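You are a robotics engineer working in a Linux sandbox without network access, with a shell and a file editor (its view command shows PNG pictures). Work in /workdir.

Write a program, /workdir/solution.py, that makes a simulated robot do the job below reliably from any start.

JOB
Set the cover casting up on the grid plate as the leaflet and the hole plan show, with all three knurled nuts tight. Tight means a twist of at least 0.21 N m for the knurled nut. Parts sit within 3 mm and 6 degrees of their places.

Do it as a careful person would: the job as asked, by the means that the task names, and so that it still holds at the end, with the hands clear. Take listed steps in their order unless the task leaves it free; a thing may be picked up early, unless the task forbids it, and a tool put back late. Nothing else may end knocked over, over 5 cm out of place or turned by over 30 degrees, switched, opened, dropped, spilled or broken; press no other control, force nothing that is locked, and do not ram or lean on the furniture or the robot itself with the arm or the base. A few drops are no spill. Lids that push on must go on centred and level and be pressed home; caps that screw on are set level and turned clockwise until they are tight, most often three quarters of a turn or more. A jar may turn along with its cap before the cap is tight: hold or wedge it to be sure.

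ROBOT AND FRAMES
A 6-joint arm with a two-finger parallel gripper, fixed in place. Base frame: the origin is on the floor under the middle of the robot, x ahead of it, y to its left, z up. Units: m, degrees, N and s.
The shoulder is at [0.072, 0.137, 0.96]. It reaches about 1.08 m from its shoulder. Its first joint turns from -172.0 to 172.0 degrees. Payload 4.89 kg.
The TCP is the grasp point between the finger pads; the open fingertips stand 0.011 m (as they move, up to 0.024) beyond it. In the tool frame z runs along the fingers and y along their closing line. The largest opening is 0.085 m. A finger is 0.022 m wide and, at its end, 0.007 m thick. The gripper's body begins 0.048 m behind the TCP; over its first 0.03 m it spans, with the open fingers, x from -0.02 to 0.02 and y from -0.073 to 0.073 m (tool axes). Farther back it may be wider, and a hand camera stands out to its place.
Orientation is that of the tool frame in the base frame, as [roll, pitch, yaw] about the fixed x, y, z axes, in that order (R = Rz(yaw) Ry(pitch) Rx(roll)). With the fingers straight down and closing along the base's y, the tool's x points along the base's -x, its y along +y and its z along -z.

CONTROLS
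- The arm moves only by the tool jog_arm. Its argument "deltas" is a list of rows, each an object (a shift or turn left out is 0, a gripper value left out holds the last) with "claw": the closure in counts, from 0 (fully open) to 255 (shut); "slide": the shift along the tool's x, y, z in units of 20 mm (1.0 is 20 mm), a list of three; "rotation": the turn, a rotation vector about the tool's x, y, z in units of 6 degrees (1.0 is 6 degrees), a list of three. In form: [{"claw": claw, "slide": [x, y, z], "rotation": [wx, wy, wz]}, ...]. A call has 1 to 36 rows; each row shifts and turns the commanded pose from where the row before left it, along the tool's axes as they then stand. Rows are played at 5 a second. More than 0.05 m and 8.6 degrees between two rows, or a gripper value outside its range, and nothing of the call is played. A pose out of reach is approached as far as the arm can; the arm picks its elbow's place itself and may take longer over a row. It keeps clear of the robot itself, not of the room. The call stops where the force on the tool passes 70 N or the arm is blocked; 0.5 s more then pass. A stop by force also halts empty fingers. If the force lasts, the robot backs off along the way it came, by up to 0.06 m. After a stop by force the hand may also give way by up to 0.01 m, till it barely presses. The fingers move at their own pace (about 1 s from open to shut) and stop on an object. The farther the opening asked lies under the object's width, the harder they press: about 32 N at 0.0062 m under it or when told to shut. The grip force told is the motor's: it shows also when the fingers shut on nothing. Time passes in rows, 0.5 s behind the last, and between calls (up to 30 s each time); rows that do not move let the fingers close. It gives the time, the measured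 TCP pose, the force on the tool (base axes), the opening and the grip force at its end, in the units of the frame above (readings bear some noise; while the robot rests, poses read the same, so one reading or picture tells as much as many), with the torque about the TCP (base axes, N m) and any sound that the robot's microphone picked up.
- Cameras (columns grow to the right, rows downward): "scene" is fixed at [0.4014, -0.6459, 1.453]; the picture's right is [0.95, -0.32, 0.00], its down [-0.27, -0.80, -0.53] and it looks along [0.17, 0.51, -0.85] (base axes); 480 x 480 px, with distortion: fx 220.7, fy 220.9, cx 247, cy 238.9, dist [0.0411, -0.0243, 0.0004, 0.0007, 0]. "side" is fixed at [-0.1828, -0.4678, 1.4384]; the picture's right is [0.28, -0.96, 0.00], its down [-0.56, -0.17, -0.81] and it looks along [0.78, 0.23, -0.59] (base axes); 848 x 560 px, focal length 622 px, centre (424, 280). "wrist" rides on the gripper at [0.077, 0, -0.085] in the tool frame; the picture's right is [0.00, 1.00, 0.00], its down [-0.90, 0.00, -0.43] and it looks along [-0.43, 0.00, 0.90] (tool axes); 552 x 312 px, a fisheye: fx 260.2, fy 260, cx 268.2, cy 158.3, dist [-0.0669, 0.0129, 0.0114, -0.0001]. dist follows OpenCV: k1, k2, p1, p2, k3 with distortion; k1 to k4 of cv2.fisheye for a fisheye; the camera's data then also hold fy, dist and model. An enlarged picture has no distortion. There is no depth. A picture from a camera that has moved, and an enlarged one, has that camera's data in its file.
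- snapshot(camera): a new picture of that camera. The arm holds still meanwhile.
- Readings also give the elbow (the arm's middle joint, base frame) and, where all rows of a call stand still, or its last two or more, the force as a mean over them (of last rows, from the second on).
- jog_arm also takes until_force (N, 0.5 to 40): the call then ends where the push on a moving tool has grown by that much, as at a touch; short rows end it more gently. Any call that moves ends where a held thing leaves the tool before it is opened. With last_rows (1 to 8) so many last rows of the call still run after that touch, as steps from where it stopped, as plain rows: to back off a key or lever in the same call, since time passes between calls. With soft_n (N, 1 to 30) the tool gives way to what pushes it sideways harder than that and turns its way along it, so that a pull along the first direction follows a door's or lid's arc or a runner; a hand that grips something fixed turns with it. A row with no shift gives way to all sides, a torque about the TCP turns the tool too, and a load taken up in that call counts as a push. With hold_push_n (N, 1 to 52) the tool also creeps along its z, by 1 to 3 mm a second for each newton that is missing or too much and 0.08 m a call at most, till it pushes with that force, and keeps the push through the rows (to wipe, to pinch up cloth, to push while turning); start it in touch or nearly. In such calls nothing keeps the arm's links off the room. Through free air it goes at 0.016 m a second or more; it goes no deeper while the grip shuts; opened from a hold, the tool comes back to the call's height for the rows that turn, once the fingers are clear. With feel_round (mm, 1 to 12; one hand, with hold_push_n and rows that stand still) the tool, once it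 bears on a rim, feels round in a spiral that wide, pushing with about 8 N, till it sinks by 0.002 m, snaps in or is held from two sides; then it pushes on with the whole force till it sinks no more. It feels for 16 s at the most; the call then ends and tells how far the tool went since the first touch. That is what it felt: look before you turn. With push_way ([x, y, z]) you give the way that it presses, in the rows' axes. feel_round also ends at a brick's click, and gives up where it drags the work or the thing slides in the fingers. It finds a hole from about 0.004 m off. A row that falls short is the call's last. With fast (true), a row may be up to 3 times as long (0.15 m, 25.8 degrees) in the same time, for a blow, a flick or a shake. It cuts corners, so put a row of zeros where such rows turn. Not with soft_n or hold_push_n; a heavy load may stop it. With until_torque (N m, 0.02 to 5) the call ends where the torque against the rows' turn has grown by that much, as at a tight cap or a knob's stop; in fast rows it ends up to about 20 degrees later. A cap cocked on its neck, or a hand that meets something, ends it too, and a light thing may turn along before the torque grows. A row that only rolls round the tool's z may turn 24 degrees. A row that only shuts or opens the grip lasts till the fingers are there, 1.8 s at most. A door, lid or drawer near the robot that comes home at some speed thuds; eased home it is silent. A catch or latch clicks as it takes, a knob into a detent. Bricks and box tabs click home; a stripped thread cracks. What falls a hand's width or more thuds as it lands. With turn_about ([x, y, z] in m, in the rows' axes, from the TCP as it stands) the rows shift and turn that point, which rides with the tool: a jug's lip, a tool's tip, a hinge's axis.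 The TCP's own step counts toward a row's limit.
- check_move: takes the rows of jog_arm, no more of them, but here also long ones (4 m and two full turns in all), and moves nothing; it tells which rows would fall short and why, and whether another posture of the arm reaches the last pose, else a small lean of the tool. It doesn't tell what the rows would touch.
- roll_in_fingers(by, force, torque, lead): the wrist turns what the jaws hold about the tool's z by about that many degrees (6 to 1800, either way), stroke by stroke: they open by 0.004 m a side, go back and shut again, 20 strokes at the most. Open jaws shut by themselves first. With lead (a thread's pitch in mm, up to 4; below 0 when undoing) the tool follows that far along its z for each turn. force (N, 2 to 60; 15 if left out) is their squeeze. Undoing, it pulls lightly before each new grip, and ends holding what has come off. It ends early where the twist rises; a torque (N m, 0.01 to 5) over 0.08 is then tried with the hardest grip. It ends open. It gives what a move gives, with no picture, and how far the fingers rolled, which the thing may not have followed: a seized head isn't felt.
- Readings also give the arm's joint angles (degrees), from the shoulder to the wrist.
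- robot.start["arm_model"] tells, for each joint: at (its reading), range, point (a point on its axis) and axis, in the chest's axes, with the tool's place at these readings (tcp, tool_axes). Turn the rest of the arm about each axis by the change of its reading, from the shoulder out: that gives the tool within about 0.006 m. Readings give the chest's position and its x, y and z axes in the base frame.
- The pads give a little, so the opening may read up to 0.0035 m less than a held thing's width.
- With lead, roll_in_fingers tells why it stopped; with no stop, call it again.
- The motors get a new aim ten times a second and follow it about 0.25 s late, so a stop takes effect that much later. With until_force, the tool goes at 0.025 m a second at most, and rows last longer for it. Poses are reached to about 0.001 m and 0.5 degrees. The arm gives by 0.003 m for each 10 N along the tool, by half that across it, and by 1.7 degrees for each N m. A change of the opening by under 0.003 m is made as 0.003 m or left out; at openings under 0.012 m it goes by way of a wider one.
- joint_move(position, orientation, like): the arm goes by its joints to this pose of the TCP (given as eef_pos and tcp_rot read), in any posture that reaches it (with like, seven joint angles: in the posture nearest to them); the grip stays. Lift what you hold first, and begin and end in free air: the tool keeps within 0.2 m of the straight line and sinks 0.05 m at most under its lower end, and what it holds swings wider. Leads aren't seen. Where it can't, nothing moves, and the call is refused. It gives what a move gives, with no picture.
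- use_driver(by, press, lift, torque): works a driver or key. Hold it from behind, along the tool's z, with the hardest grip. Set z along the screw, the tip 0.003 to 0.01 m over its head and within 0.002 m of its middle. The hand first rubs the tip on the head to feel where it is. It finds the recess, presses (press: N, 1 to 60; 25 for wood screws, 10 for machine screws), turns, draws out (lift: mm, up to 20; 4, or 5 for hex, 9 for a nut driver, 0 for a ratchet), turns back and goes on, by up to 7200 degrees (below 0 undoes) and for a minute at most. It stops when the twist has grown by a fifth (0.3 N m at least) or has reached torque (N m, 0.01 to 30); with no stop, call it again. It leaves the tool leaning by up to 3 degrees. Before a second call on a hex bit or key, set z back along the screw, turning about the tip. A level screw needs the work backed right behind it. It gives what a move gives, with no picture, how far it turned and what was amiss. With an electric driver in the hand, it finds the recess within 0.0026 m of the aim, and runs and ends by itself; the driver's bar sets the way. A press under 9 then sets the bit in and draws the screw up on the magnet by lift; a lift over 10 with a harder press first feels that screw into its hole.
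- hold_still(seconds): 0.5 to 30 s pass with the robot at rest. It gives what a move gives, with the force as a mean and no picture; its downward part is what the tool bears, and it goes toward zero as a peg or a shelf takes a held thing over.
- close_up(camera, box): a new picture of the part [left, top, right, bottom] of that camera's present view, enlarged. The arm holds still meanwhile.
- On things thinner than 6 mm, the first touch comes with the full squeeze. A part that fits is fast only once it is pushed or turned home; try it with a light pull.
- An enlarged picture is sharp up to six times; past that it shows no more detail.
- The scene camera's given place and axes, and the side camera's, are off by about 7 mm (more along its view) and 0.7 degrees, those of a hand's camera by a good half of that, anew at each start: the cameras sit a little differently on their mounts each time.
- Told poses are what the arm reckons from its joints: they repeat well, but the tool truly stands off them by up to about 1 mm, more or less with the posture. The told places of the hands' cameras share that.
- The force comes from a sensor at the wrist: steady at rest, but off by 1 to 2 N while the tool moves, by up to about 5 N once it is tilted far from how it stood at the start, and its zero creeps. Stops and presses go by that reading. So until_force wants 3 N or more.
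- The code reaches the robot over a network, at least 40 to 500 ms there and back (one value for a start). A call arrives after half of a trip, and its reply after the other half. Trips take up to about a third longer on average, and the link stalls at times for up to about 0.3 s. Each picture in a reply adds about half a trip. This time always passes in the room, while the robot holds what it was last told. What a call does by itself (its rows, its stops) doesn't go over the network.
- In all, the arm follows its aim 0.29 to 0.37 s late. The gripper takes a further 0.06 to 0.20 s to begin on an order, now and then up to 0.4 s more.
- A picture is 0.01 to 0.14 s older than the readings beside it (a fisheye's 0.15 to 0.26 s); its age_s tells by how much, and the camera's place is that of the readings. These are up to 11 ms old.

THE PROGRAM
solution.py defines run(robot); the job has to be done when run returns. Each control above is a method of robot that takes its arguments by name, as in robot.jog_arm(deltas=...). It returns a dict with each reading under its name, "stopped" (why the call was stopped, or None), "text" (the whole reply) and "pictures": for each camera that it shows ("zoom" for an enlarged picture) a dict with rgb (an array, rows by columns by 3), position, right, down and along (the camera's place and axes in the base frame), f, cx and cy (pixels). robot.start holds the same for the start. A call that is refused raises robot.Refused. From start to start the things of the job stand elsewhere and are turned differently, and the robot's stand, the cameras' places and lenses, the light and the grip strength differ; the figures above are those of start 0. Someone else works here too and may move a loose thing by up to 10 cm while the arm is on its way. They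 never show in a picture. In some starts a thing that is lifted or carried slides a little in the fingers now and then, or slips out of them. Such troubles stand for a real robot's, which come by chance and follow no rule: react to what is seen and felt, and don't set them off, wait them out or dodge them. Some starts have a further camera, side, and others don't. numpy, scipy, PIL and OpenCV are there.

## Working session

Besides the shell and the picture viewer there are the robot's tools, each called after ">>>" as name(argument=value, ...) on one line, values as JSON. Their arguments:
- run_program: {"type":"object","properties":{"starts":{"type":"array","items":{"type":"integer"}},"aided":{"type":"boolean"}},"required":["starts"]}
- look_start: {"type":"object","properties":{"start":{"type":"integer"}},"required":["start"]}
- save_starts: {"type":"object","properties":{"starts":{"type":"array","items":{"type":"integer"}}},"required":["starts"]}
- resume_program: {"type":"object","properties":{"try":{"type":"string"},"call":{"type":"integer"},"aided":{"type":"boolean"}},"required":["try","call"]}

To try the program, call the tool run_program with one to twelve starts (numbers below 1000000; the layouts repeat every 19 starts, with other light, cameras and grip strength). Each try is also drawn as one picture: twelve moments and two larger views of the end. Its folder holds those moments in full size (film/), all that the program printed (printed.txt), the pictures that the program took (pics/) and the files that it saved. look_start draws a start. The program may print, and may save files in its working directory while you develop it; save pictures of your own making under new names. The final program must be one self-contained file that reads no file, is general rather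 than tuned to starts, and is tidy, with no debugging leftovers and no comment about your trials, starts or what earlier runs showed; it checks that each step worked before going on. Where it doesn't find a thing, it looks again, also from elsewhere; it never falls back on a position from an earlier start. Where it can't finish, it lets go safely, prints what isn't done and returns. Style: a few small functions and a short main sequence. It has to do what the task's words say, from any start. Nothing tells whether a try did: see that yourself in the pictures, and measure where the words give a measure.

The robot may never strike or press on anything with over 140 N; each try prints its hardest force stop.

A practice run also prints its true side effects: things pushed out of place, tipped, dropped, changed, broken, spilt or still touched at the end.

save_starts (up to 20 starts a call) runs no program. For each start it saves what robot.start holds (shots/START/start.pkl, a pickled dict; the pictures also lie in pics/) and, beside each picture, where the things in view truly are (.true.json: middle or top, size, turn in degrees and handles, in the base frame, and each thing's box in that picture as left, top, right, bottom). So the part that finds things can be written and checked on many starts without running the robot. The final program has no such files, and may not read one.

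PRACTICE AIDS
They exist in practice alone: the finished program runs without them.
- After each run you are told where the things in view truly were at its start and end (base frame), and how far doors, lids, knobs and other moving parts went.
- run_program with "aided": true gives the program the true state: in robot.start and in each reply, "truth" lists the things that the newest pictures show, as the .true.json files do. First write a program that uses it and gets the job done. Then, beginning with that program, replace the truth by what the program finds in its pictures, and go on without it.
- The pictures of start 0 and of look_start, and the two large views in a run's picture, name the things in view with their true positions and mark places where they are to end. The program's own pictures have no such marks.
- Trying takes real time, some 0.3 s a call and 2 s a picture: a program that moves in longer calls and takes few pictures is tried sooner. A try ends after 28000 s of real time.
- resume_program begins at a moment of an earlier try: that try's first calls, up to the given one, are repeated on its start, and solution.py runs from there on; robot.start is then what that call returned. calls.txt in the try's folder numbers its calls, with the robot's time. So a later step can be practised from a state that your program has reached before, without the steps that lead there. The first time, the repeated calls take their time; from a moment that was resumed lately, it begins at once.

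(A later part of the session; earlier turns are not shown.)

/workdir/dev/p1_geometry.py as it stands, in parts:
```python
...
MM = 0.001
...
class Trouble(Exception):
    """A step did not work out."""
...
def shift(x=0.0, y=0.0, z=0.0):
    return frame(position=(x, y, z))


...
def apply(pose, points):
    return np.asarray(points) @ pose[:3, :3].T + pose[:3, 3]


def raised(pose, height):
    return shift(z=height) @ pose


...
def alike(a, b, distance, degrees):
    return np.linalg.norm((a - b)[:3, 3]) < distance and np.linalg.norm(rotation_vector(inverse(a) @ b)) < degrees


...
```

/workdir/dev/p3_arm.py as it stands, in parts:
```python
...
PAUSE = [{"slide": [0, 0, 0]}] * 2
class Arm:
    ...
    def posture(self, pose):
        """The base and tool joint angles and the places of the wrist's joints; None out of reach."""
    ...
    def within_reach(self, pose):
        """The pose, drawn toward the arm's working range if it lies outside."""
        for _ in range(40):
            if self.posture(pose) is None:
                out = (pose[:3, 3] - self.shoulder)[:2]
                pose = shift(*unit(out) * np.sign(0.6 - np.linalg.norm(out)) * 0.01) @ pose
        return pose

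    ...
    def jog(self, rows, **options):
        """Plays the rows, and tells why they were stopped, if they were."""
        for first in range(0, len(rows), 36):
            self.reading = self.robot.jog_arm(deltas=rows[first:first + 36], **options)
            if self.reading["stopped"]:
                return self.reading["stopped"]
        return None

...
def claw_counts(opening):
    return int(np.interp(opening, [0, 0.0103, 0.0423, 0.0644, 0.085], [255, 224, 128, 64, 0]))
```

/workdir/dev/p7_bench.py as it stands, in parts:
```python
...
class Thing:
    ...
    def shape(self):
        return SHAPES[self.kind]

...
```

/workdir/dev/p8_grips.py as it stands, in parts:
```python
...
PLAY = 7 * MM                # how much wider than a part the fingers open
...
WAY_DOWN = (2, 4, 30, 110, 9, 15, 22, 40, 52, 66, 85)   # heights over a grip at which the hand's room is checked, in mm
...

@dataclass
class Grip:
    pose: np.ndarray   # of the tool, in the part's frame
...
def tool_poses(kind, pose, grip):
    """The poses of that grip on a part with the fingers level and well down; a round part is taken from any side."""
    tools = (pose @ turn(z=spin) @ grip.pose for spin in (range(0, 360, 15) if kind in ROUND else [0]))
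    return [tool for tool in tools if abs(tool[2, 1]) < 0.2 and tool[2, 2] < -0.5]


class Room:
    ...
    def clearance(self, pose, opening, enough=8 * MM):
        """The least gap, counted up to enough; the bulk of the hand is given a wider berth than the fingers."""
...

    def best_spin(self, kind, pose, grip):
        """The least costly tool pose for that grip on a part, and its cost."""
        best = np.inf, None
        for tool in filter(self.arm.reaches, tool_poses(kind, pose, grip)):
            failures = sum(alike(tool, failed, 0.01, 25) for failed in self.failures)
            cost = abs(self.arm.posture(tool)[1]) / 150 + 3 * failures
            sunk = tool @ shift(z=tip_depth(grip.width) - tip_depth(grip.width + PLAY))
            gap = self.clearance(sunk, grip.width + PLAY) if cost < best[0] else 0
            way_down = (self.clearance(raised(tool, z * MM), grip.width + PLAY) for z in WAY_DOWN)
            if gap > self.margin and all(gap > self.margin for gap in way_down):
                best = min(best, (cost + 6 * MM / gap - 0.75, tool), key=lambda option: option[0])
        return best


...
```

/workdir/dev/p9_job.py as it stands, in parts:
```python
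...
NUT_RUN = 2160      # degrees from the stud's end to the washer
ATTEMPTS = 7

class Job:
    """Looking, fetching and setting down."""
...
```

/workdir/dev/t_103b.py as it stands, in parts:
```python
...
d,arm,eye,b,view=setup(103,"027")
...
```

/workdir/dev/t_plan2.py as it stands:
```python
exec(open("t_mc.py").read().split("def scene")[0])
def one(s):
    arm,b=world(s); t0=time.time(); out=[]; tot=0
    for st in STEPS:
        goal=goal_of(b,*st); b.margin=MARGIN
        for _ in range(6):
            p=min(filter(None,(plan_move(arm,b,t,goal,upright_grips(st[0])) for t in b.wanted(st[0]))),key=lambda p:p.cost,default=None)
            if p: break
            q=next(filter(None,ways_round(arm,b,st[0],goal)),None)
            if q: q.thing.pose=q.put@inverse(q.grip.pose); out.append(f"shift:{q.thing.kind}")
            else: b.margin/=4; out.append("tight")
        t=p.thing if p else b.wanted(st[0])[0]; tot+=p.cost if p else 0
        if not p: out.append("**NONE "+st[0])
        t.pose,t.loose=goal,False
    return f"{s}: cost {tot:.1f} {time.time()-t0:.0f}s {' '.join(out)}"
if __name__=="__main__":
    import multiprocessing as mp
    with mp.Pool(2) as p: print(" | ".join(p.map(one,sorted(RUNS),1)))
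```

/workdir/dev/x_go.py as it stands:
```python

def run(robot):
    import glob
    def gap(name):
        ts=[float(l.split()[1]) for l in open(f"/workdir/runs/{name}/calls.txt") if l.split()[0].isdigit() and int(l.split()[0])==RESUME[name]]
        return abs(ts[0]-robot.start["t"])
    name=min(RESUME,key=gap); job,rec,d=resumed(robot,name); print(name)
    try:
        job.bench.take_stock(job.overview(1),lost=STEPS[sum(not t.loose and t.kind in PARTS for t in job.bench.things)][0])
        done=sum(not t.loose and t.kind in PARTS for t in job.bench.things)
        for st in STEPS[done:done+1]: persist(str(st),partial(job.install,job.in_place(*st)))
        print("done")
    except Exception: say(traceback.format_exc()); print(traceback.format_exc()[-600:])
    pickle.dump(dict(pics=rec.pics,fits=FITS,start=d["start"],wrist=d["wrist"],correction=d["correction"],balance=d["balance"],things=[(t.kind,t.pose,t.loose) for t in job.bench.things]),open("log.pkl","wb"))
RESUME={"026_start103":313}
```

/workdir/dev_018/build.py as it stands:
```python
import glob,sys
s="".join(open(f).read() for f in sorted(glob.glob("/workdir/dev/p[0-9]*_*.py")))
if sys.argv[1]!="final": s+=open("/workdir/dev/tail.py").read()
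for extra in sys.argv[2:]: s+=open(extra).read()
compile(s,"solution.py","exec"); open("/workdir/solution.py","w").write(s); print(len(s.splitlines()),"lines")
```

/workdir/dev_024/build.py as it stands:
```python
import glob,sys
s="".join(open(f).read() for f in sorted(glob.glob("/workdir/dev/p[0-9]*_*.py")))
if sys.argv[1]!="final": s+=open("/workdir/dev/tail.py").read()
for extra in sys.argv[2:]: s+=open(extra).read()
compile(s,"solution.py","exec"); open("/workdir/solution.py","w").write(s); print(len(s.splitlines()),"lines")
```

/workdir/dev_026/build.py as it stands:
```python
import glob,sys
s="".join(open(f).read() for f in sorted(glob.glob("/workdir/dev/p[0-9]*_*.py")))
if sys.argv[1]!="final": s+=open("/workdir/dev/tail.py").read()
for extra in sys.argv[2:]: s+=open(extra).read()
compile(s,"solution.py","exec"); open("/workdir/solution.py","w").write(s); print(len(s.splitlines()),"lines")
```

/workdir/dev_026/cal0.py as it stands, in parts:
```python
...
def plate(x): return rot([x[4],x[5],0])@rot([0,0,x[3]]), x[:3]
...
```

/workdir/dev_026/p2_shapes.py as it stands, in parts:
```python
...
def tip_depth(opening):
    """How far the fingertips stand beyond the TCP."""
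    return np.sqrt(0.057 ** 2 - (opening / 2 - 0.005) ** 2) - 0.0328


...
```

```bash
cd /workdir/dev; cat > /tmp/w.py <<'EOF'
s=open("/workdir/dev/p8_grips.py").read()
a,b=s.index("    def best_spin"),s.index("@dataclass\nclass Plan")
s=s[:a]+'''    def tightness(self, tool, width, bearable):
        """The cost of the narrowest gap on the hand's way down to a grip; infinite if it is not bearable."""
        cost, sunk = 0, tool @ shift(z=tip_depth(width) - tip_depth(width + PLAY))
        for pose in [sunk] + [raised(tool, height * MM) for height in WAY_DOWN]:
            gap = self.clearance(pose, width + PLAY) if cost < bearable else 0
            if gap <= self.margin:
                return np.inf
            cost = max(cost, 6 * MM / gap - 0.75)
        return cost

    def best_spin(self, kind, pose, grip):
        """The least costly tool pose for that grip on a part, and its cost."""
        best = np.inf, None
        for tool in filter(self.arm.reaches, tool_poses(kind, pose, grip)):
            failures = sum(alike(tool, failed, 0.01, 25) for failed in self.failures)
            cost = abs(self.arm.posture(tool)[1]) / 150 + 3 * failures
            cost += self.tightness(tool, grip.width, best[0] - cost)
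            if cost < best[0]:
                best = cost, tool
        return best


'''+s[b:]
open("/workdir/dev/p8_grips.py","w").write(s)
EOF
python3 /tmp/w.py; time python3 t_plan2.py;  python3 t_103b.py 2>&1 | sed 's/np.float64//g' | cut -c1-300 | head -4; python3 build.py dev x_resume.py x_go.py
```

```text
0: cost 31.6 20s  | 1: cost 30.2 27s shift:heel | 2: cost 27.1 26s  | 3: cost 36.5 19s shift:button | 4: cost 26.0 21s  | 5: cost 24.2 20s  | 6: cost 30.7 14s  | 7: cost 26.1 20s  | 8: cost 34.0 21s tight shift:ball | 9: cost 24.9 21s  | 10: cost 25.3 22s  | 11: cost 28.2 24s  | 12: cost 25.1 21s  | 13: cost 25.1 22s shift:nut | 14: cost 25.6 21s  | 15: cost 32.9 26s shift:heel | 16: cost 25.4 19s  | 17: cost 24.9 19s 
None
11.8185246114541 [[ 0.13 -0.98 -0.15  0.13]
 [-0.86 -0.04 -0.51 -0.05]
 [ 0.49  0.2  -0.85  0.02]] [(0, (5.1)), (2, (7.0)), (4, (6.6)), (8, (4.7)), (12, (2.6)), (16, (2.4)), (20, (2.8)), (24, (2.1)), (27, (2.4)), (30, (4.0)), (35, (5.2)), (45, (4.9)), (60, 8.0), (80, 8.0), (110, 8.0)]
1636 lines
real	3m24.743s
user	6m8.450s
sys	0m4.772s
```

>>> resume_program(try="026_start103", call=313)

```text
start 103: the program ran to its end; ended at 1438 s after 69 calls; force stops 0; side effects: none; picture: runs/028_start103/film.png
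truly, at the start (base frame, m): rest button middle [0.731, 0.144, 0.756], turned -146.0 degrees; rest button middle [0.7, -0.019, 0.75], turned 30.0 degrees; rest button middle [0.786, -0.272, 0.756], turned 36.0 degrees; bullet dowel middle [0.883, 0.112, 0.763], turned -171.0 degrees; bullet dowel middle [0.954, -0.054, 0.763], turned 84.0 degrees; heel post middle [0.902, -0.146, 0.764], turned 20.0 degrees; heel post middle [0.611, -0.056, 0.764], turned 146.0 degrees; heel post middle [1.016, 0.085, 0.764], turned -63.0 degrees; probe ball post middle [0.728, -0.083, 0.749], turned -155.0 degrees; cover casting middle [0.503, -0.436, 0.756], turned -122.0 degrees; strap clamp middle [0.203, -0.497, 0.746], turned -155.0 degrees; thick washer middle [0.29, -0.354, 0.755], turned -135.0 degrees; strap clamp middle [0.422, -0.217, 0.746], turned -52.0 degrees; thick washer middle [0.325, -0.389, 0.755], turned -135.0 degrees; strap clamp middle [0.53, -0.103, 0.746], turned -84.0 degrees; thick washer middle [0.361, -0.424, 0.755], turned -135.0 degrees
truly, at the end (base frame, m): rest button middle [0.555, -0.187, 0.766], turned -131.0 degrees; rest button middle [0.64, -0.215, 0.766], turned -110.0 degrees; rest button middle [0.611, -0.131, 0.766], turned 81.0 degrees; bullet dowel middle [0.668, -0.188, 0.773], turned 115.0 degrees; bullet dowel middle [0.584, -0.216, 0.773], turned 84.0 degrees; heel post middle [0.668, -0.074, 0.774], turned 66.0 degrees; heel post middle [0.499, -0.244, 0.774], turned -168.0 degrees; heel post middle [0.697, -0.272, 0.774], turned 13.0 degrees; probe ball post middle [0.612, -0.357, 0.776], turned -172.0 degrees; cover casting middle [0.612, -0.188, 0.798], turned -135.0 degrees; strap clamp middle [0.67, -0.246, 0.798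], turned -45.0 degrees; thick washer middle [0.669, -0.244, 0.807], turned -135.0 degrees; strap clamp middle [0.526, -0.217, 0.798], turned -135.0 degrees; thick washer middle [0.528, -0.215, 0.807], turned -45.0 degrees; strap clamp middle [0.642, -0.101, 0.798], turned 45.0 degrees; thick washer middle [0.64, -0.103, 0.807], turned -45.0 degrees
026_start103
('ball', 'G5', -12, 0): stopped in row 22: the held thing left the tool; the commanded pose is now the measured one
done
```

```bash
cd /workdir/dev; cat x_drop.py; cat x_hover.py
```

```text
RNG=[None]; DROPPED=set(); ODDS={"nut":0.25,"washer":0.25,"clamp":0.25,"casting":0.3}
_home=Job.put_home
def _drop(self,plan):
    if RNG[0] is None: RNG[0]=np.random.default_rng(int(abs(self.bench.plate[0,3])*1e6)+1)
    key=(plan.thing.kind,sum(not t.loose for t in self.bench.things))
    first=key not in DROPPED; DROPPED.add(key)
    if first and RNG[0].random()<ODDS.get(plan.thing.kind,0.18):
        load=apply(self.in_hand,self.held.shape.corners)
        ends=[raised(p,max(self.bench.plate[2,3]+0.075-apply(p,load)[:,2].min(),0)) for p in (self.arm.pose,plan.put)]
        rows=self.arm.rows(ends,0.025); k=int(RNG[0].integers(0,10)); rows=rows[:k+3]; rows[min(k,len(rows)-1)]["claw"]=claw_counts(self.arm.opening+0.008)
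        self.arm.jog(rows+PAUSE+PAUSE)
        raise Trouble(f"TEST DROP at row {k}")
    return _home(self,plan)
Job.put_home=_drop

RNG=[None]; DROPPED=set()
def _wrap(name):
    f=getattr(Job,name)
    def g(self,home,entry):
        if RNG[0] is None: RNG[0]=np.random.default_rng(int(abs(self.bench.plate[0,3])*1e6)+1)
        n=sum(not t.loose and t.kind in PARTS for t in self.bench.things); first=n not in DROPPED; DROPPED.add(n)
        if first and n!=16 and RNG[0].random()<0.33:
            h=RNG[0].uniform(4,20); self.arm.move(raised(home,entry+h*MM)); self.arm.set_opening(self.arm.opening+0.012); self.arm.jog(PAUSE*2)
            raise Trouble(f"TEST DROP from {h:.0f} mm")
        if first and n==16: BIND.append(RNG[0].choice([200,700,1300]))
        return f(self,home,entry)
    setattr(Job,name,g)
_wrap("seat"); _wrap("screw_down")
BIND=[]; _roll=Arm.roll
def _bind(self,degrees,**k):
    if BIND:
        r,_=_roll(self,BIND.pop(),**k); print("TEST BIND after",r); return r,"torque asked"
    return _roll(self,degrees,**k)
Arm.roll=_bind
_anew=Job.has_dropped_home
def _la(self,*a,**k):
    r=_anew(self,*a,**k)
    if r: print("fell home")
    return r
Job.has_dropped_home=_la
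```

```bash
cd /workdir/dev; sed -i 's/^ATTEMPTS = 7/ATTEMPTS = 8/' p9_job.py; cat > x_drop2.py <<'EOF'

RNG=[None]; DROPPED=set(); ODDS={"nut":0.3,"washer":0.3,"clamp":0.25,"casting":0.2,"ball":0.6}
_home=Job.put_home
def _drop(self,plan):
    if RNG[0] is None: RNG[0]=np.random.default_rng(int(abs(self.bench.plate[0,3])*1e7)+5)
    key=(plan.thing.kind,sum(not t.loose for t in self.bench.things))
    first=key not in DROPPED; DROPPED.add(key)
    if first and RNG[0].random()<ODDS.get(plan.thing.kind,0.17):
        load=apply(self.in_hand,self.held.shape.corners)
        ends=[self.arm.within_reach(raised(p,max(self.bench.plate[2,3]+0.075-apply(p,load)[:,2].min(),0))) for p in (self.arm.pose,plan.put)]
        rows=self.arm.rows(ends,0.025); k=min(int(RNG[0].integers(3,21)),len(rows)-1); n=len(rows); rows=rows[:k+3]; rows[k]["claw"]=claw_counts(self.arm.opening+0.008)
        self.arm.jog(rows+PAUSE+PAUSE)
        raise Trouble(f"TEST DROP at row {k}/{n}")
    return _home(self,plan)
Job.put_home=_drop
EOF
python3 build.py dev x_drop2.py
```

```text
1628 lines
```

>>> run_program(starts=[40,41,43,44,45,47,48,49,51,54])

```text
start 40: the program ran to its end; ended at 987 s after 298 calls; force stops 0; side effects: none; picture: runs/029_start40/film.png
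truly, at the start (base frame, m): rest button middle [0.857, -0.169, 0.756], turned 101.0 degrees; rest button middle [0.621, -0.029, 0.756], turned -44.0 degrees; rest button middle [0.469, -0.239, 0.756], turned 52.0 degrees; bullet dowel middle [0.826, -0.257, 0.763], turned 117.0 degrees; bullet dowel middle [0.763, 0.007, 0.763], turned 132.0 degrees; heel post middle [0.652, -0.145, 0.764], turned 79.0 degrees; heel post middle [0.572, -0.139, 0.764], turned 112.0 degrees; heel post middle [0.745, -0.171, 0.764], turned 132.0 degrees; probe ball post middle [0.776, -0.199, 0.766], turned -9.0 degrees; cover casting middle [0.478, -0.547, 0.756], turned -110.0 degrees; strap clamp middle [0.108, -0.553, 0.746], turned -141.0 degrees; thick washer middle [0.255, -0.46, 0.755], turned -135.0 degrees; strap clamp middle [0.386, -0.417, 0.746], turned -46.0 degrees; thick washer middle [0.291, -0.494, 0.755], turned -138.0 degrees; strap clamp middle [0.428, -0.683, 0.746], turned -9.0 degrees; thick washer middle [0.325, -0.53, 0.755], turned -135.0 degrees
truly, at the end (base frame, m): rest button middle [0.52, -0.293, 0.766], turned 11.0 degrees; rest button middle [0.605, -0.322, 0.766], turned -103.0 degrees; rest button middle [0.576, -0.237, 0.766], turned -151.0 degrees; bullet dowel middle [0.633, -0.293, 0.773], turned 102.0 degrees; bullet dowel middle [0.548, -0.322, 0.773], turned -151.0 degrees; heel post middle [0.661, -0.378, 0.774], turned 19.0 degrees; heel post middle [0.633, -0.18, 0.774], turned 172.0 degrees; heel post middle [0.463, -0.35, 0.774], turned 58.0 degrees; probe ball post middle [0.776, -0.199, 0.766], turned -9.0 degrees; cover casting middle [0.503, -0.484, 0.77], turned -105.0 degrees; strap clamp middle [0.108, -0.553, 0.746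], turned -141.0 degrees; thick washer middle [0.255, -0.46, 0.755], turned -135.0 degrees; strap clamp middle [0.386, -0.417, 0.746], turned -46.0 degrees; thick washer middle [0.291, -0.494, 0.755], turned -138.0 degrees; strap clamp middle [0.428, -0.683, 0.746], turned -9.0 degrees; thick washer middle [0.325, -0.53, 0.755], turned -135.0 degrees
button at C1: the fingers did not get round it
button at C1: TEST DROP at row 10/11
dowel at E2: TEST DROP at row 6/19
casting at D2: TEST DROP at row 6/14
casting at D2: no casting was found
casting at D2: no casting was found
casting at D2: no casting was found
casting at D2: no casting was found
casting at D2: no casting was found
casting at D2: no casting was found
casting at D2: no casting was found
Stopped: casting at D2 did not work out. Not done: casting at D2, clamp at B1, clamp at F1, clamp at D4, washer at B1, washer at F1, washer at D4, nut at B1, nut at F1, nut at D4, ball at G5

start 41: the program ran to its end; ended at 1230 s after 493 calls; force stops 0; side effects: none; picture: runs/029_start41/film.png
truly, at the start (base frame, m): rest button middle [0.792, -0.288, 0.75], turned 45.0 degrees; rest button middle [0.935, -0.207, 0.756], turned -30.0 degrees; rest button middle [0.854, -0.322, 0.756], turned -117.0 degrees; bullet dowel middle [0.975, -0.152, 0.763], turned 125.0 degrees; bullet dowel middle [0.765, -0.394, 0.763], turned -111.0 degrees; heel post middle [0.633, -0.161, 0.764], turned 8.0 degrees; heel post middle [0.92, -0.249, 0.764], turned -163.0 degrees; heel post middle [0.665, -0.082, 0.764], turned -49.0 degrees; probe ball post middle [0.863, -0.25, 0.766], turned -51.0 degrees; cover casting middle [0.503, -0.605, 0.756], turned 102.0 degrees; strap clamp middle [0.444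, -0.33, 0.746], turned -91.0 degrees; thick washer middle [0.29, -0.495, 0.755], turned -135.0 degrees; strap clamp middle [0.42, -0.452, 0.746], turned 0.0 degrees; thick washer middle [0.325, -0.53, 0.755], turned -135.0 degrees; strap clamp middle [0.507, -0.235, 0.746], turned 153.0 degrees; thick washer middle [0.361, -0.566, 0.755], turned -135.0 degrees
truly, at the end (base frame, m): rest button middle [0.64, -0.357, 0.766], turned -132.0 degrees; rest button middle [0.556, -0.328, 0.766], turned -90.0 degrees; rest button middle [0.612, -0.272, 0.766], turned -73.0 degrees; bullet dowel middle [0.669, -0.329, 0.773], turned 95.0 degrees; bullet dowel middle [0.584, -0.357, 0.773], turned -120.0 degrees; heel post middle [0.668, -0.215, 0.774], turned 69.0 degrees; heel post middle [0.499, -0.385, 0.774], turned -133.0 degrees; heel post middle [0.697, -0.413, 0.774], turned 91.0 degrees; probe ball post middle [0.863, -0.25, 0.766], turned -51.0 degrees; cover casting middle [0.613, -0.329, 0.798], turned -135.0 degrees; strap clamp middle [0.671, -0.386, 0.798], turned -45.0 degrees; thick washer middle [0.525, -0.415, 0.772], turned -45.0 degrees; strap clamp middle [0.641, -0.243, 0.798], turned 45.0 degrees; thick washer middle [0.527, -0.358, 0.808], turned 135.0 degrees; strap clamp middle [0.526, -0.358, 0.798], turned -135.0 degrees; thick washer middle [0.64, -0.243, 0.808], turned -45.0 degrees
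heel at G1: TEST DROP at row 16/17
heel at D5: the fingers did not get round it
casting at D2: TEST DROP at row 3/19
clamp at B1: TEST DROP at row 11/21
clamp at F1: TEST DROP at row 5/12
washer at D4: TEST DROP at row 13/19
washer at D4: no washer was found
washer at D4: no washer was found
washer at D4: no washer was found
washer at D4: no washer was found
washer at D4: no washer was found
washer at D4: no washer was found
washer at D4: no washer was found
Stopped: washer at D4 did not work out. Not done: washer at D4, nut at B1, nut at F1, nut at D4, ball at G5

start 43: the program ran to its end; ended at 801 s after 361 calls; force stops 0; side effects: none; picture: runs/029_start43/film.png
truly, at the start (base frame, m): rest button middle [0.851, 0.04, 0.756], turned -105.0 degrees; rest button middle [0.686, 0.002, 0.756], turned 120.0 degrees; rest button middle [0.872, -0.083, 0.756], turned -166.0 degrees; bullet dowel middle [0.767, -0.217, 0.763], turned -33.0 degrees; bullet dowel middle [0.626, 0.032, 0.763], turned -167.0 degrees; heel post middle [0.619, -0.082, 0.764], turned -120.0 degrees; heel post middle [0.545, -0.056, 0.764], turned -74.0 degrees; heel post middle [0.838, -0.247, 0.764], turned -10.0 degrees; probe ball post middle [0.429, -0.228, 0.766], turned -115.0 degrees; cover casting middle [0.391, -0.578, 0.756], turned -40.0 degrees; strap clamp middle [0.3, -0.348, 0.746], turned 9.0 degrees; thick washer middle [0.219, -0.424, 0.755], turned -135.0 degrees; strap clamp middle [0.155, -0.498, 0.746], turned -45.0 degrees; thick washer middle [0.255, -0.46, 0.755], turned -135.0 degrees; strap clamp middle [0.373, -0.405, 0.746], turned -145.0 degrees; thick washer middle [0.29, -0.495, 0.755], turned -135.0 degrees
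truly, at the end (base frame, m): rest button middle [0.541, -0.201, 0.766], turned -90.0 degrees; rest button middle [0.569, -0.287, 0.766], turned 90.0 degrees; rest button middle [0.484, -0.258, 0.766], turned 104.0 degrees; bullet dowel middle [0.598, -0.258, 0.773], turned -49.0 degrees; bullet dowel middle [0.513, -0.286, 0.773], turned 163.0 degrees; heel post middle [0.428, -0.315, 0.774], turned 135.0 degrees; heel post middle [0.626, -0.342, 0.774], turned -90.0 degrees; heel post middle [0.597, -0.145, 0.774], turned 49.0 degrees; probe ball post middle [0.429, -0.228, 0.766], turned -115.0 degrees; cover casting middle [0.541, -0.258, 0.798], turned -135.0 degrees; strap clamp middle [0.571, -0.172, 0.798], turned 45.0 degrees; thick washer middle [0.457, -0.287, 0.808], turned -24.0 degrees; strap clamp middle [0.455, -0.288, 0.798], turned -135.0 degrees; thick washer middle [0.569, -0.174, 0.808], turned -45.0 degrees; strap clamp middle [0.599, -0.316, 0.798], turned -45.0 degrees; thick washer middle [0.547, -0.197, 0.805], turned -52.0 degrees
washer at B1: TEST DROP at row 19/21
washer at F1: TEST DROP at row 14/15
washer at D4: no washer was found
washer at D4: no washer was found
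washer at D4: no washer was found
washer at D4: no washer was found
washer at D4: no washer was found
washer at D4: no washer was found
washer at D4: no washer was found
washer at D4: no washer was found
Stopped: washer at D4 did not work out. Not done: washer at D4, nut at B1, nut at F1, nut at D4, ball at G5

start 44: the program ran to its end; ended at 1389 s after 399 calls; force stops 0; side effects: none; picture: runs/029_start44/film.png
truly, at the start (base frame, m): rest button middle [0.691, -0.272, 0.756], turned 70.0 degrees; rest button middle [0.729, -0.222, 0.756], turned -48.0 degrees; rest button middle [1.102, -0.063, 0.756], turned -64.0 degrees; bullet dowel middle [1.048, -0.331, 0.763], turned -116.0 degrees; bullet dowel middle [1.048, -0.223, 0.763], turned -177.0 degrees; heel post middle [0.83, -0.068, 0.764], turned 155.0 degrees; heel post middle [0.906, 0.02, 0.764], turned -56.0 degrees; heel post middle [0.825, -0.144, 0.764], turned 49.0 degrees; probe ball post middle [0.597, -0.283, 0.766], turned -154.0 degrees; cover casting middle [0.669, -0.591, 0.756], turned 6.0 degrees; strap clamp middle [0.519, -0.34, 0.746], turned -136.0 degrees; thick washer middle [0.431, -0.495, 0.755], turned -135.0 degrees; strap clamp middle [0.404, -0.659, 0.746], turned -26.0 degrees; thick washer middle [0.467, -0.53, 0.755], turned -135.0 degrees; strap clamp middle [0.513, -0.726, 0.746], turned 72.0 degrees; thick washer middle [0.502, -0.566, 0.755], turned -135.0 degrees
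truly, at the end (base frame, m): rest button middle [0.697, -0.329, 0.766], turned 114.0 degrees; rest button middle [0.753, -0.272, 0.766], turned -2.0 degrees; rest button middle [0.781, -0.357, 0.766], turned -94.0 degrees; bullet dowel middle [0.81, -0.33, 0.774], turned 140.0 degrees; bullet dowel middle [0.725, -0.358, 0.774], turned 32.0 degrees; heel post middle [0.809, -0.216, 0.774], turned -161.0 degrees; heel post middle [0.838, -0.414, 0.774], turned -71.0 degrees; heel post middle [0.64, -0.386, 0.774], turned 94.0 degrees; probe ball post middle [0.753, -0.498, 0.776], turned -28.0 degrees; cover casting middle [0.754, -0.33, 0.798], turned -135.0 degrees; strap clamp middle [0.811, -0.387, 0.798], turned -45.0 degrees; thick washer middle [0.81, -0.386, 0.807], turned -135.0 degrees; strap clamp middle [0.667, -0.359, 0.798], turned -135.0 degrees; thick washer middle [0.669, -0.357, 0.807], turned -45.0 degrees; strap clamp middle [0.783, -0.243, 0.798], turned 45.0 degrees; thick washer middle [0.781, -0.245, 0.807], turned -46.0 degrees
button at E1: TEST DROP at row 10/11
nut at D4: TEST DROP at row 14/21
ball at G5: TEST DROP at row 13/14
The casting is set up and its three nuts are tight.

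start 45: the program ran to its end; ended at 1891 s after 586 calls; force stops 0; side effects: none; picture: runs/029_start45/film.png
truly, at the start (base frame, m): rest button middle [0.58, -0.179, 0.756], turned -168.0 degrees; rest button middle [0.482, -0.208, 0.756], turned 146.0 degrees; rest button middle [0.61, -0.138, 0.756], turned 22.0 degrees; bullet dowel middle [0.887, -0.244, 0.763], turned -91.0 degrees; bullet dowel middle [0.739, 0.05, 0.763], turned -108.0 degrees; heel post middle [0.765, -0.358, 0.764], turned 3.0 degrees; heel post middle [0.798, -0.472, 0.764], turned -149.0 degrees; heel post middle [0.653, -0.182, 0.764], turned 114.0 degrees; probe ball post middle [0.732, -0.417, 0.766], turned -31.0 degrees; cover casting middle [0.297, -0.749, 0.756], turned -5.0 degrees; strap clamp middle [0.375, -0.309, 0.746], turned 67.0 degrees; thick washer middle [0.219, -0.495, 0.755], turned -135.0 degrees; strap clamp middle [0.21, -0.63, 0.746], turned 168.0 degrees; thick washer middle [0.255, -0.53, 0.755], turned -135.0 degrees; strap clamp middle [0.466, -0.608, 0.746], turned -79.0 degrees; thick washer middle [0.29, -0.566, 0.755], turned -135.0 degrees
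truly, at the end (base frame, m): rest button middle [0.57, -0.357, 0.766], turned -88.0 degrees; rest button middle [0.541, -0.272, 0.766], turned -153.0 degrees; rest button middle [0.484, -0.329, 0.766], turned -30.0 degrees; bullet dowel middle [0.597, -0.329, 0.774], turned -106.0 degrees; bullet dowel middle [0.513, -0.358, 0.774], turned -138.0 degrees; heel post middle [0.428, -0.386, 0.774], turned -87.0 degrees; heel post middle [0.626, -0.414, 0.774], turned 122.0 degrees; heel post middle [0.598, -0.215, 0.774], turned 174.0 degrees; probe ball post middle [0.541, -0.498, 0.776], turned 121.0 degrees; cover casting middle [0.541, -0.331, 0.798], turned -134.0 degrees; strap clamp middle [0.455, -0.359, 0.798], turned -135.0 degrees; thick washer middle [0.569, -0.244, 0.807], turned -46.0 degrees; strap clamp middle [0.572, -0.242, 0.797], turned 45.0 degrees; thick washer middle [0.456, -0.358, 0.807], turned -138.0 degrees; strap clamp middle [0.6, -0.387, 0.798], turned -44.0 degrees; thick washer middle [0.597, -0.386, 0.807], turned 98.0 degrees
button at E1: TEST DROP at row 12/13
button at D3: TEST DROP at row 5/11
clamp at B1: TEST DROP at row 9/25
clamp at D4: TEST DROP at row 9/14
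washer at F1: stopped in row 9: the held thing left the tool; the commanded pose is now the measured one
nut at D4: TEST DROP at row 8/9
nut at D4: the fingers did not get round it
nut at D4: stopped in row 5: the held thing left the tool; the commanded pose is now the measured one
ball at G5: TEST DROP at row 11/12
ball at G5: stopped in row 25: the held thing left the tool; the commanded pose is now the measured one
ball at G5: it slipped from the fingers
The casting is set up and its three nuts are tight.

start 47: the program ran to its end; ended at 911 s after 317 calls; force stops 0; side effects: none; picture: runs/029_start47/film.png
truly, at the start (base frame, m): rest button middle [0.828, -0.015, 0.756], turned 123.0 degrees; rest button middle [0.781, -0.208, 0.756], turned 40.0 degrees; rest button middle [0.663, 0.07, 0.756], turned 165.0 degrees; bullet dowel middle [0.663, -0.39, 0.763], turned 157.0 degrees; bullet dowel middle [0.482, -0.091, 0.763], turned 11.0 degrees; heel post middle [0.683, -0.335, 0.764], turned -58.0 degrees; heel post middle [0.709, -0.228, 0.764], turned -113.0 degrees; heel post middle [0.89, -0.141, 0.764], turned 61.0 degrees; probe ball post middle [0.535, -0.064, 0.766], turned -132.0 degrees; cover casting middle [0.379, -0.545, 0.756], turned -49.0 degrees; strap clamp middle [0.234, -0.374, 0.746], turned 21.0 degrees; thick washer middle [0.184, -0.46, 0.755], turned -135.0 degrees; strap clamp middle [0.305, -0.42, 0.746], turned -147.0 degrees; thick washer middle [0.219, -0.495, 0.755], turned -135.0 degrees; strap clamp middle [0.335, -0.274, 0.746], turned 9.0 degrees; thick washer middle [0.255, -0.53, 0.755], turned -135.0 degrees
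truly, at the end (base frame, m): rest button middle [0.449, -0.294, 0.766], turned 32.0 degrees; rest button middle [0.506, -0.236, 0.766], turned -94.0 degrees; rest button middle [0.534, -0.322, 0.766], turned 120.0 degrees; bullet dowel middle [0.564, -0.293, 0.774], turned 178.0 degrees; bullet dowel middle [0.477, -0.321, 0.774], turned 138.0 degrees; heel post middle [0.591, -0.378, 0.774], turned -58.0 degrees; heel post middle [0.562, -0.18, 0.774], turned 19.0 degrees; heel post middle [0.393, -0.35, 0.774], turned -45.0 degrees; probe ball post middle [0.535, -0.064, 0.766], turned -132.0 degrees; cover casting middle [0.507, -0.304, 0.803], turned -154.0 degrees; strap clamp middle [0.234, -0.374, 0.746], turned 21.0 degrees; thick washer middle [0.184, -0.46, 0.755], turned -135.0 degrees; strap clamp middle [0.305, -0.42, 0.746], turned -147.0 degrees; thick washer middle [0.219, -0.495, 0.755], turned -135.0 degrees; strap clamp middle [0.335, -0.274, 0.746], turned 9.0 degrees; thick washer middle [0.255, -0.53, 0.755], turned -135.0 degrees
button at C1: TEST DROP at row 14/15
dowel at C3: TEST DROP at row 6/12
heel at A1: TEST DROP at row 10/11
casting at D2: TEST DROP at row 14/15
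casting at D2: no casting was found
casting at D2: no casting was found
casting at D2: no casting was found
casting at D2: no casting was found
casting at D2: no casting was found
casting at D2: no casting was found
casting at D2: no casting was found
Stopped: casting at D2 did not work out. Not done: casting at D2, clamp at B1, clamp at F1, clamp at D4, washer at B1, washer at F1, washer at D4, nut at B1, nut at F1, nut at D4, ball at G5

start 48: the program ran to its end; ended at 1106 s after 465 calls; force stops 0; side effects: none; picture: runs/029_start48/film.png
truly, at the start (base frame, m): rest button middle [0.989, -0.141, 0.756], turned -88.0 degrees; rest button middle [0.801, -0.233, 0.756], turned -70.0 degrees; rest button middle [0.878, -0.331, 0.756], turned -30.0 degrees; bullet dowel middle [0.853, 0.009, 0.763], turned 65.0 degrees; bullet dowel middle [0.896, -0.017, 0.763], turned 53.0 degrees; heel post middle [0.841, -0.266, 0.764], turned -149.0 degrees; heel post middle [0.632, -0.175, 0.764], turned 143.0 degrees; heel post middle [0.51, -0.262, 0.764], turned 107.0 degrees; probe ball post middle [0.764, -0.404, 0.766], turned 105.0 degrees; cover casting middle [0.47, -0.648, 0.756], turned 150.0 degrees; strap clamp middle [0.396, -0.385, 0.746], turned -120.0 degrees; thick washer middle [0.29, -0.495, 0.755], turned -135.0 degrees; strap clamp middle [0.44, -0.487, 0.746], turned 34.0 degrees; thick washer middle [0.325, -0.53, 0.755], turned -135.0 degrees; strap clamp middle [0.202, -0.494, 0.746], turned -134.0 degrees; thick washer middle [0.361, -0.566, 0.755], turned -135.0 degrees
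truly, at the end (base frame, m): rest button middle [0.64, -0.357, 0.766], turned 77.0 degrees; rest button middle [0.555, -0.328, 0.766], turned -35.0 degrees; rest button middle [0.611, -0.272, 0.766], turned 121.0 degrees; bullet dowel middle [0.584, -0.357, 0.773], turned 5.0 degrees; bullet dowel middle [0.668, -0.329, 0.773], turned 23.0 degrees; heel post middle [0.697, -0.414, 0.774], turned -149.0 degrees; heel post middle [0.668, -0.216, 0.774], turned -158.0 degrees; heel post middle [0.498, -0.385, 0.774], turned 32.0 degrees; probe ball post middle [0.764, -0.404, 0.766], turned 105.0 degrees; cover casting middle [0.611, -0.329, 0.798], turned -135.0 degrees; strap clamp middle [0.525, -0.359, 0.798], turned -135.0 degrees; thick washer middle [0.601, -0.409, 0.773], turned -50.0 degrees; strap clamp middle [0.67, -0.387, 0.798], turned -45.0 degrees; thick washer middle [0.527, -0.358, 0.808], turned 135.0 degrees; strap clamp middle [0.642, -0.243, 0.798], turned 45.0 degrees; thick washer middle [0.64, -0.244, 0.808], turned -45.0 degrees
button at C1: TEST DROP at row 13/14
button at E1: the fingers did not get round it
button at E1: TEST DROP at row 3/14
clamp at B1: TEST DROP at row 13/16
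clamp at D4: no clamp was found
clamp at D4: no clamp was found
washer at D4: TEST DROP at row 16/19
washer at D4: no washer was found
washer at D4: the washer is not where it was
washer at D4: no washer was found
washer at D4: no washer was found
washer at D4: no washer was found
washer at D4: no washer was found
washer at D4: no washer was found
Stopped: washer at D4 did not work out. Not done: washer at D4, nut at B1, nut at F1, nut at D4, ball at G5

start 49: the program ran to its end; ended at 1408 s after 380 calls; force stops 0; side effects: none; picture: runs/029_start49/film.png
truly, at the start (base frame, m): rest button middle [0.937, -0.219, 0.756], turned -43.0 degrees; rest button middle [0.668, -0.118, 0.756], turned 17.0 degrees; rest button middle [0.893, -0.24, 0.756], turned 112.0 degrees; bullet dowel middle [0.784, 0.059, 0.763], turned 69.0 degrees; bullet dowel middle [0.697, -0.084, 0.763], turned -92.0 degrees; heel post middle [0.965, -0.261, 0.764], turned 14.0 degrees; heel post middle [0.999, -0.197, 0.764], turned 60.0 degrees; heel post middle [0.872, -0.379, 0.764], turned 122.0 degrees; probe ball post middle [0.83, 0.033, 0.766], turned 177.0 degrees; cover casting middle [0.582, -0.483, 0.756], turned -17.0 degrees; strap clamp middle [0.494, -0.242, 0.746], turned 29.0 degrees; thick washer middle [0.36, -0.424, 0.755], turned -132.0 degrees; strap clamp middle [0.304, -0.399, 0.746], turned 24.0 degrees; thick washer middle [0.396, -0.46, 0.755], turned -135.0 degrees; strap clamp middle [0.53, -0.595, 0.746], turned -35.0 degrees; thick washer middle [0.431, -0.495, 0.755], turned -135.0 degrees
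truly, at the end (base frame, m): rest button middle [0.626, -0.258, 0.766], turned -119.0 degrees; rest button middle [0.683, -0.202, 0.766], turned 31.0 degrees; rest button middle [0.711, -0.287, 0.766], turned 120.0 degrees; bullet dowel middle [0.655, -0.286, 0.773], turned 24.0 degrees; bullet dowel middle [0.739, -0.258, 0.774], turned -121.0 degrees; heel post middle [0.569, -0.315, 0.774], turned 45.0 degrees; heel post middle [0.768, -0.343, 0.774], turned 150.0 degrees; heel post middle [0.739, -0.145, 0.774], turned 101.0 degrees; probe ball post middle [0.682, -0.427, 0.776], turned 178.0 degrees; cover casting middle [0.683, -0.259, 0.798], turned -135.0 degrees; strap clamp middle [0.741, -0.317, 0.798], turned -45.0 degrees; thick washer middle [0.739, -0.315, 0.807], turned -131.0 degrees; strap clamp middle [0.713, -0.172, 0.798], turned 45.0 degrees; thick washer middle [0.598, -0.286, 0.807], turned -45.0 degrees; strap clamp middle [0.596, -0.289, 0.798], turned -135.0 degrees; thick washer middle [0.711, -0.173, 0.807], turned -46.0 degrees
button at D3: TEST DROP at row 3/13
heel at A1: TEST DROP at row 13/14
ball at G5: TEST DROP at row 6/23
The casting is set up and its three nuts are tight.

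start 51: the program ran to its end; ended at 709 s after 242 calls; force stops 0; side effects: none; picture: runs/029_start51/film.png
truly, at the start (base frame, m): rest button middle [0.837, 0.334, 0.756], turned -1.0 degrees; rest button middle [0.637, -0.093, 0.756], turned 114.0 degrees; rest button middle [0.709, 0.296, 0.756], turned -78.0 degrees; bullet dowel middle [0.798, 0.33, 0.763], turned -177.0 degrees; bullet dowel middle [0.716, 0.388, 0.763], turned -171.0 degrees; heel post middle [0.57, 0.119, 0.764], turned -92.0 degrees; heel post middle [0.881, 0.159, 0.764], turned 46.0 degrees; heel post middle [0.71, 0.104, 0.764], turned -117.0 degrees; probe ball post middle [0.602, -0.033, 0.766], turned 38.0 degrees; cover casting middle [0.828, -0.342, 0.756], turned -120.0 degrees; strap clamp middle [0.591, -0.329, 0.746], turned 127.0 degrees; thick washer middle [0.605, -0.445, 0.755], turned -90.0 degrees; strap clamp middle [0.698, -0.33, 0.746], turned 122.0 degrees; thick washer middle [0.655, -0.445, 0.755], turned -90.0 degrees; strap clamp middle [0.738, -0.574, 0.746], turned -87.0 degrees; thick washer middle [0.705, -0.445, 0.755], turned -90.0 degrees
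truly, at the end (base frame, m): rest button middle [0.675, -0.06, 0.766], turned -75.0 degrees; rest button middle [0.755, -0.1, 0.766], turned 99.0 degrees; rest button middle [0.675, -0.14, 0.766], turned -154.0 degrees; bullet dowel middle [0.755, -0.06, 0.773], turned 138.0 degrees; bullet dowel middle [0.715, -0.14, 0.773], turned 174.0 degrees; heel post middle [0.675, 0.02, 0.774], turned -167.0 degrees; heel post middle [0.675, -0.22, 0.774], turned -29.0 degrees; heel post middle [0.835, -0.1, 0.774], turned -41.0 degrees; probe ball post middle [0.602, -0.033, 0.766], turned 38.0 degrees; cover casting middle [0.707, -0.105, 0.809], turned -87.0 degrees; strap clamp middle [0.591, -0.329, 0.746], turned 127.0 degrees; thick washer middle [0.605, -0.445, 0.755], turned -90.0 degrees; strap clamp middle [0.698, -0.33, 0.746], turned 122.0 degrees; thick washer middle [0.655, -0.445, 0.755], turned -90.0 degrees; strap clamp middle [0.738, -0.574, 0.746], turned -87.0 degrees; thick washer middle [0.705, -0.445, 0.755], turned -90.0 degrees
casting at D2: TEST DROP at row 13/14
casting at D2: no casting was found
casting at D2: no casting was found
casting at D2: no casting was found
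casting at D2: no casting was found
casting at D2: no casting was found
casting at D2: no casting was found
casting at D2: no casting was found
Stopped: casting at D2 did not work out. Not done: casting at D2, clamp at B1, clamp at F1, clamp at D4, washer at B1, washer at F1, washer at D4, nut at B1, nut at F1, nut at D4, ball at G5

start 54: the program ran to its end; ended at 1443 s after 435 calls; force stops 0; side effects: none; picture: runs/029_start54/film.png
truly, at the start (base frame, m): rest button middle [1.022, 0.004, 0.756], turned 158.0 degrees; rest button middle [0.758, -0.012, 0.756], turned 17.0 degrees; rest button middle [0.978, -0.274, 0.756], turned 34.0 degrees; bullet dowel middle [0.794, 0.08, 0.763], turned 124.0 degrees; bullet dowel middle [0.892, -0.268, 0.763], turned 34.0 degrees; heel post middle [0.778, -0.166, 0.764], turned -60.0 degrees; heel post middle [0.868, -0.364, 0.764], turned -158.0 degrees; heel post middle [0.847, 0.093, 0.764], turned -65.0 degrees; probe ball post middle [0.559, -0.216, 0.766], turned 63.0 degrees; cover casting middle [0.566, -0.555, 0.756], turned 109.0 degrees; strap clamp middle [0.454, -0.262, 0.746], turned -162.0 degrees; thick washer middle [0.325, -0.46, 0.755], turned -135.0 degrees; strap clamp middle [0.399, -0.376, 0.746], turned 89.0 degrees; thick washer middle [0.361, -0.494, 0.755], turned -138.0 degrees; strap clamp middle [0.608, -0.139, 0.746], turned 151.0 degrees; thick washer middle [0.396, -0.53, 0.755], turned -135.0 degrees
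truly, at the end (base frame, m): rest button middle [0.676, -0.322, 0.766], turned 129.0 degrees; rest button middle [0.647, -0.237, 0.766], turned 47.0 degrees; rest button middle [0.59, -0.293, 0.766], turned 4.0 degrees; bullet dowel middle [0.619, -0.322, 0.773], turned 79.0 degrees; bullet dowel middle [0.704, -0.293, 0.773], turned 19.0 degrees; heel post middle [0.732, -0.378, 0.774], turned -75.0 degrees; heel post middle [0.704, -0.181, 0.774], turned -98.0 degrees; heel post middle [0.534, -0.35, 0.774], turned 174.0 degrees; probe ball post middle [0.647, -0.464, 0.776], turned 27.0 degrees; cover casting middle [0.647, -0.293, 0.798], turned -135.0 degrees; strap clamp middle [0.705, -0.352, 0.798], turned -46.0 degrees; thick washer middle [0.703, -0.35, 0.807], turned -135.0 degrees; strap clamp middle [0.561, -0.323, 0.798], turned -135.0 degrees; thick washer middle [0.563, -0.322, 0.807], turned 131.0 degrees; strap clamp middle [0.677, -0.208, 0.798], turned 45.0 degrees; thick washer middle [0.676, -0.209, 0.807], turned -45.0 degrees
clamp at F1: TEST DROP at row 5/21
nut at B1: TEST DROP at row 11/24
nut at D4: the nut is not where it was
ball at G5: TEST DROP at row 6/14
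The casting is set up and its three nuts are tight.
```

```bash
cd /workdir/dev; ls; wc -l p*.py; cat build.py
```

```text
__pycache__
base0.py
build.py
cal0.npy
cal0.py
data.py
dims.py
p1_geometry.py
p2_shapes.py
p3_arm.py
p4_view.py
p5_fit.py
p6_plate.py
p7_bench.py
p8_grips.py
p9_job.py
rect.py
rep.py
t_103.py
t_103b.py
t_8.py
t_ball.py
t_dbg.py
t_dims2.py
t_dims3.py
t_dims4.py
t_flip.py
t_fp.py
t_g.py
t_h2.py
t_h3.py
t_hand.py
t_home.py
t_inhand.py
t_low.py
t_mc.py
t_mc2.py
t_plan.py
t_plan2.py
t_s2.py
t_survey.py
t_way.py
t_weak.py
t_where.py
tail.py
viz.py
x_drop.py
x_drop2.py
x_go.py
x_go2.py
x_hover.py
x_resume.py
x_t.py
x_tight.py
   84 p1_geometry.py
  143 p2_shapes.py
  135 p3_arm.py
  129 p4_view.py
  140 p5_fit.py
   91 p6_plate.py
  278 p7_bench.py
  222 p8_grips.py
  294 p9_job.py
 1516 total
import glob,sys
s="".join(open(f).read() for f in sorted(glob.glob("/workdir/dev/p[0-9]*_*.py")))
if sys.argv[1]!="final": s+=open("/workdir/dev/tail.py").read()
for extra in sys.argv[2:]: s+=open(extra).read()
compile(s,"solution.py","exec"); open("/workdir/solution.py","w").write(s); print(len(s.splitlines()),"lines")
```

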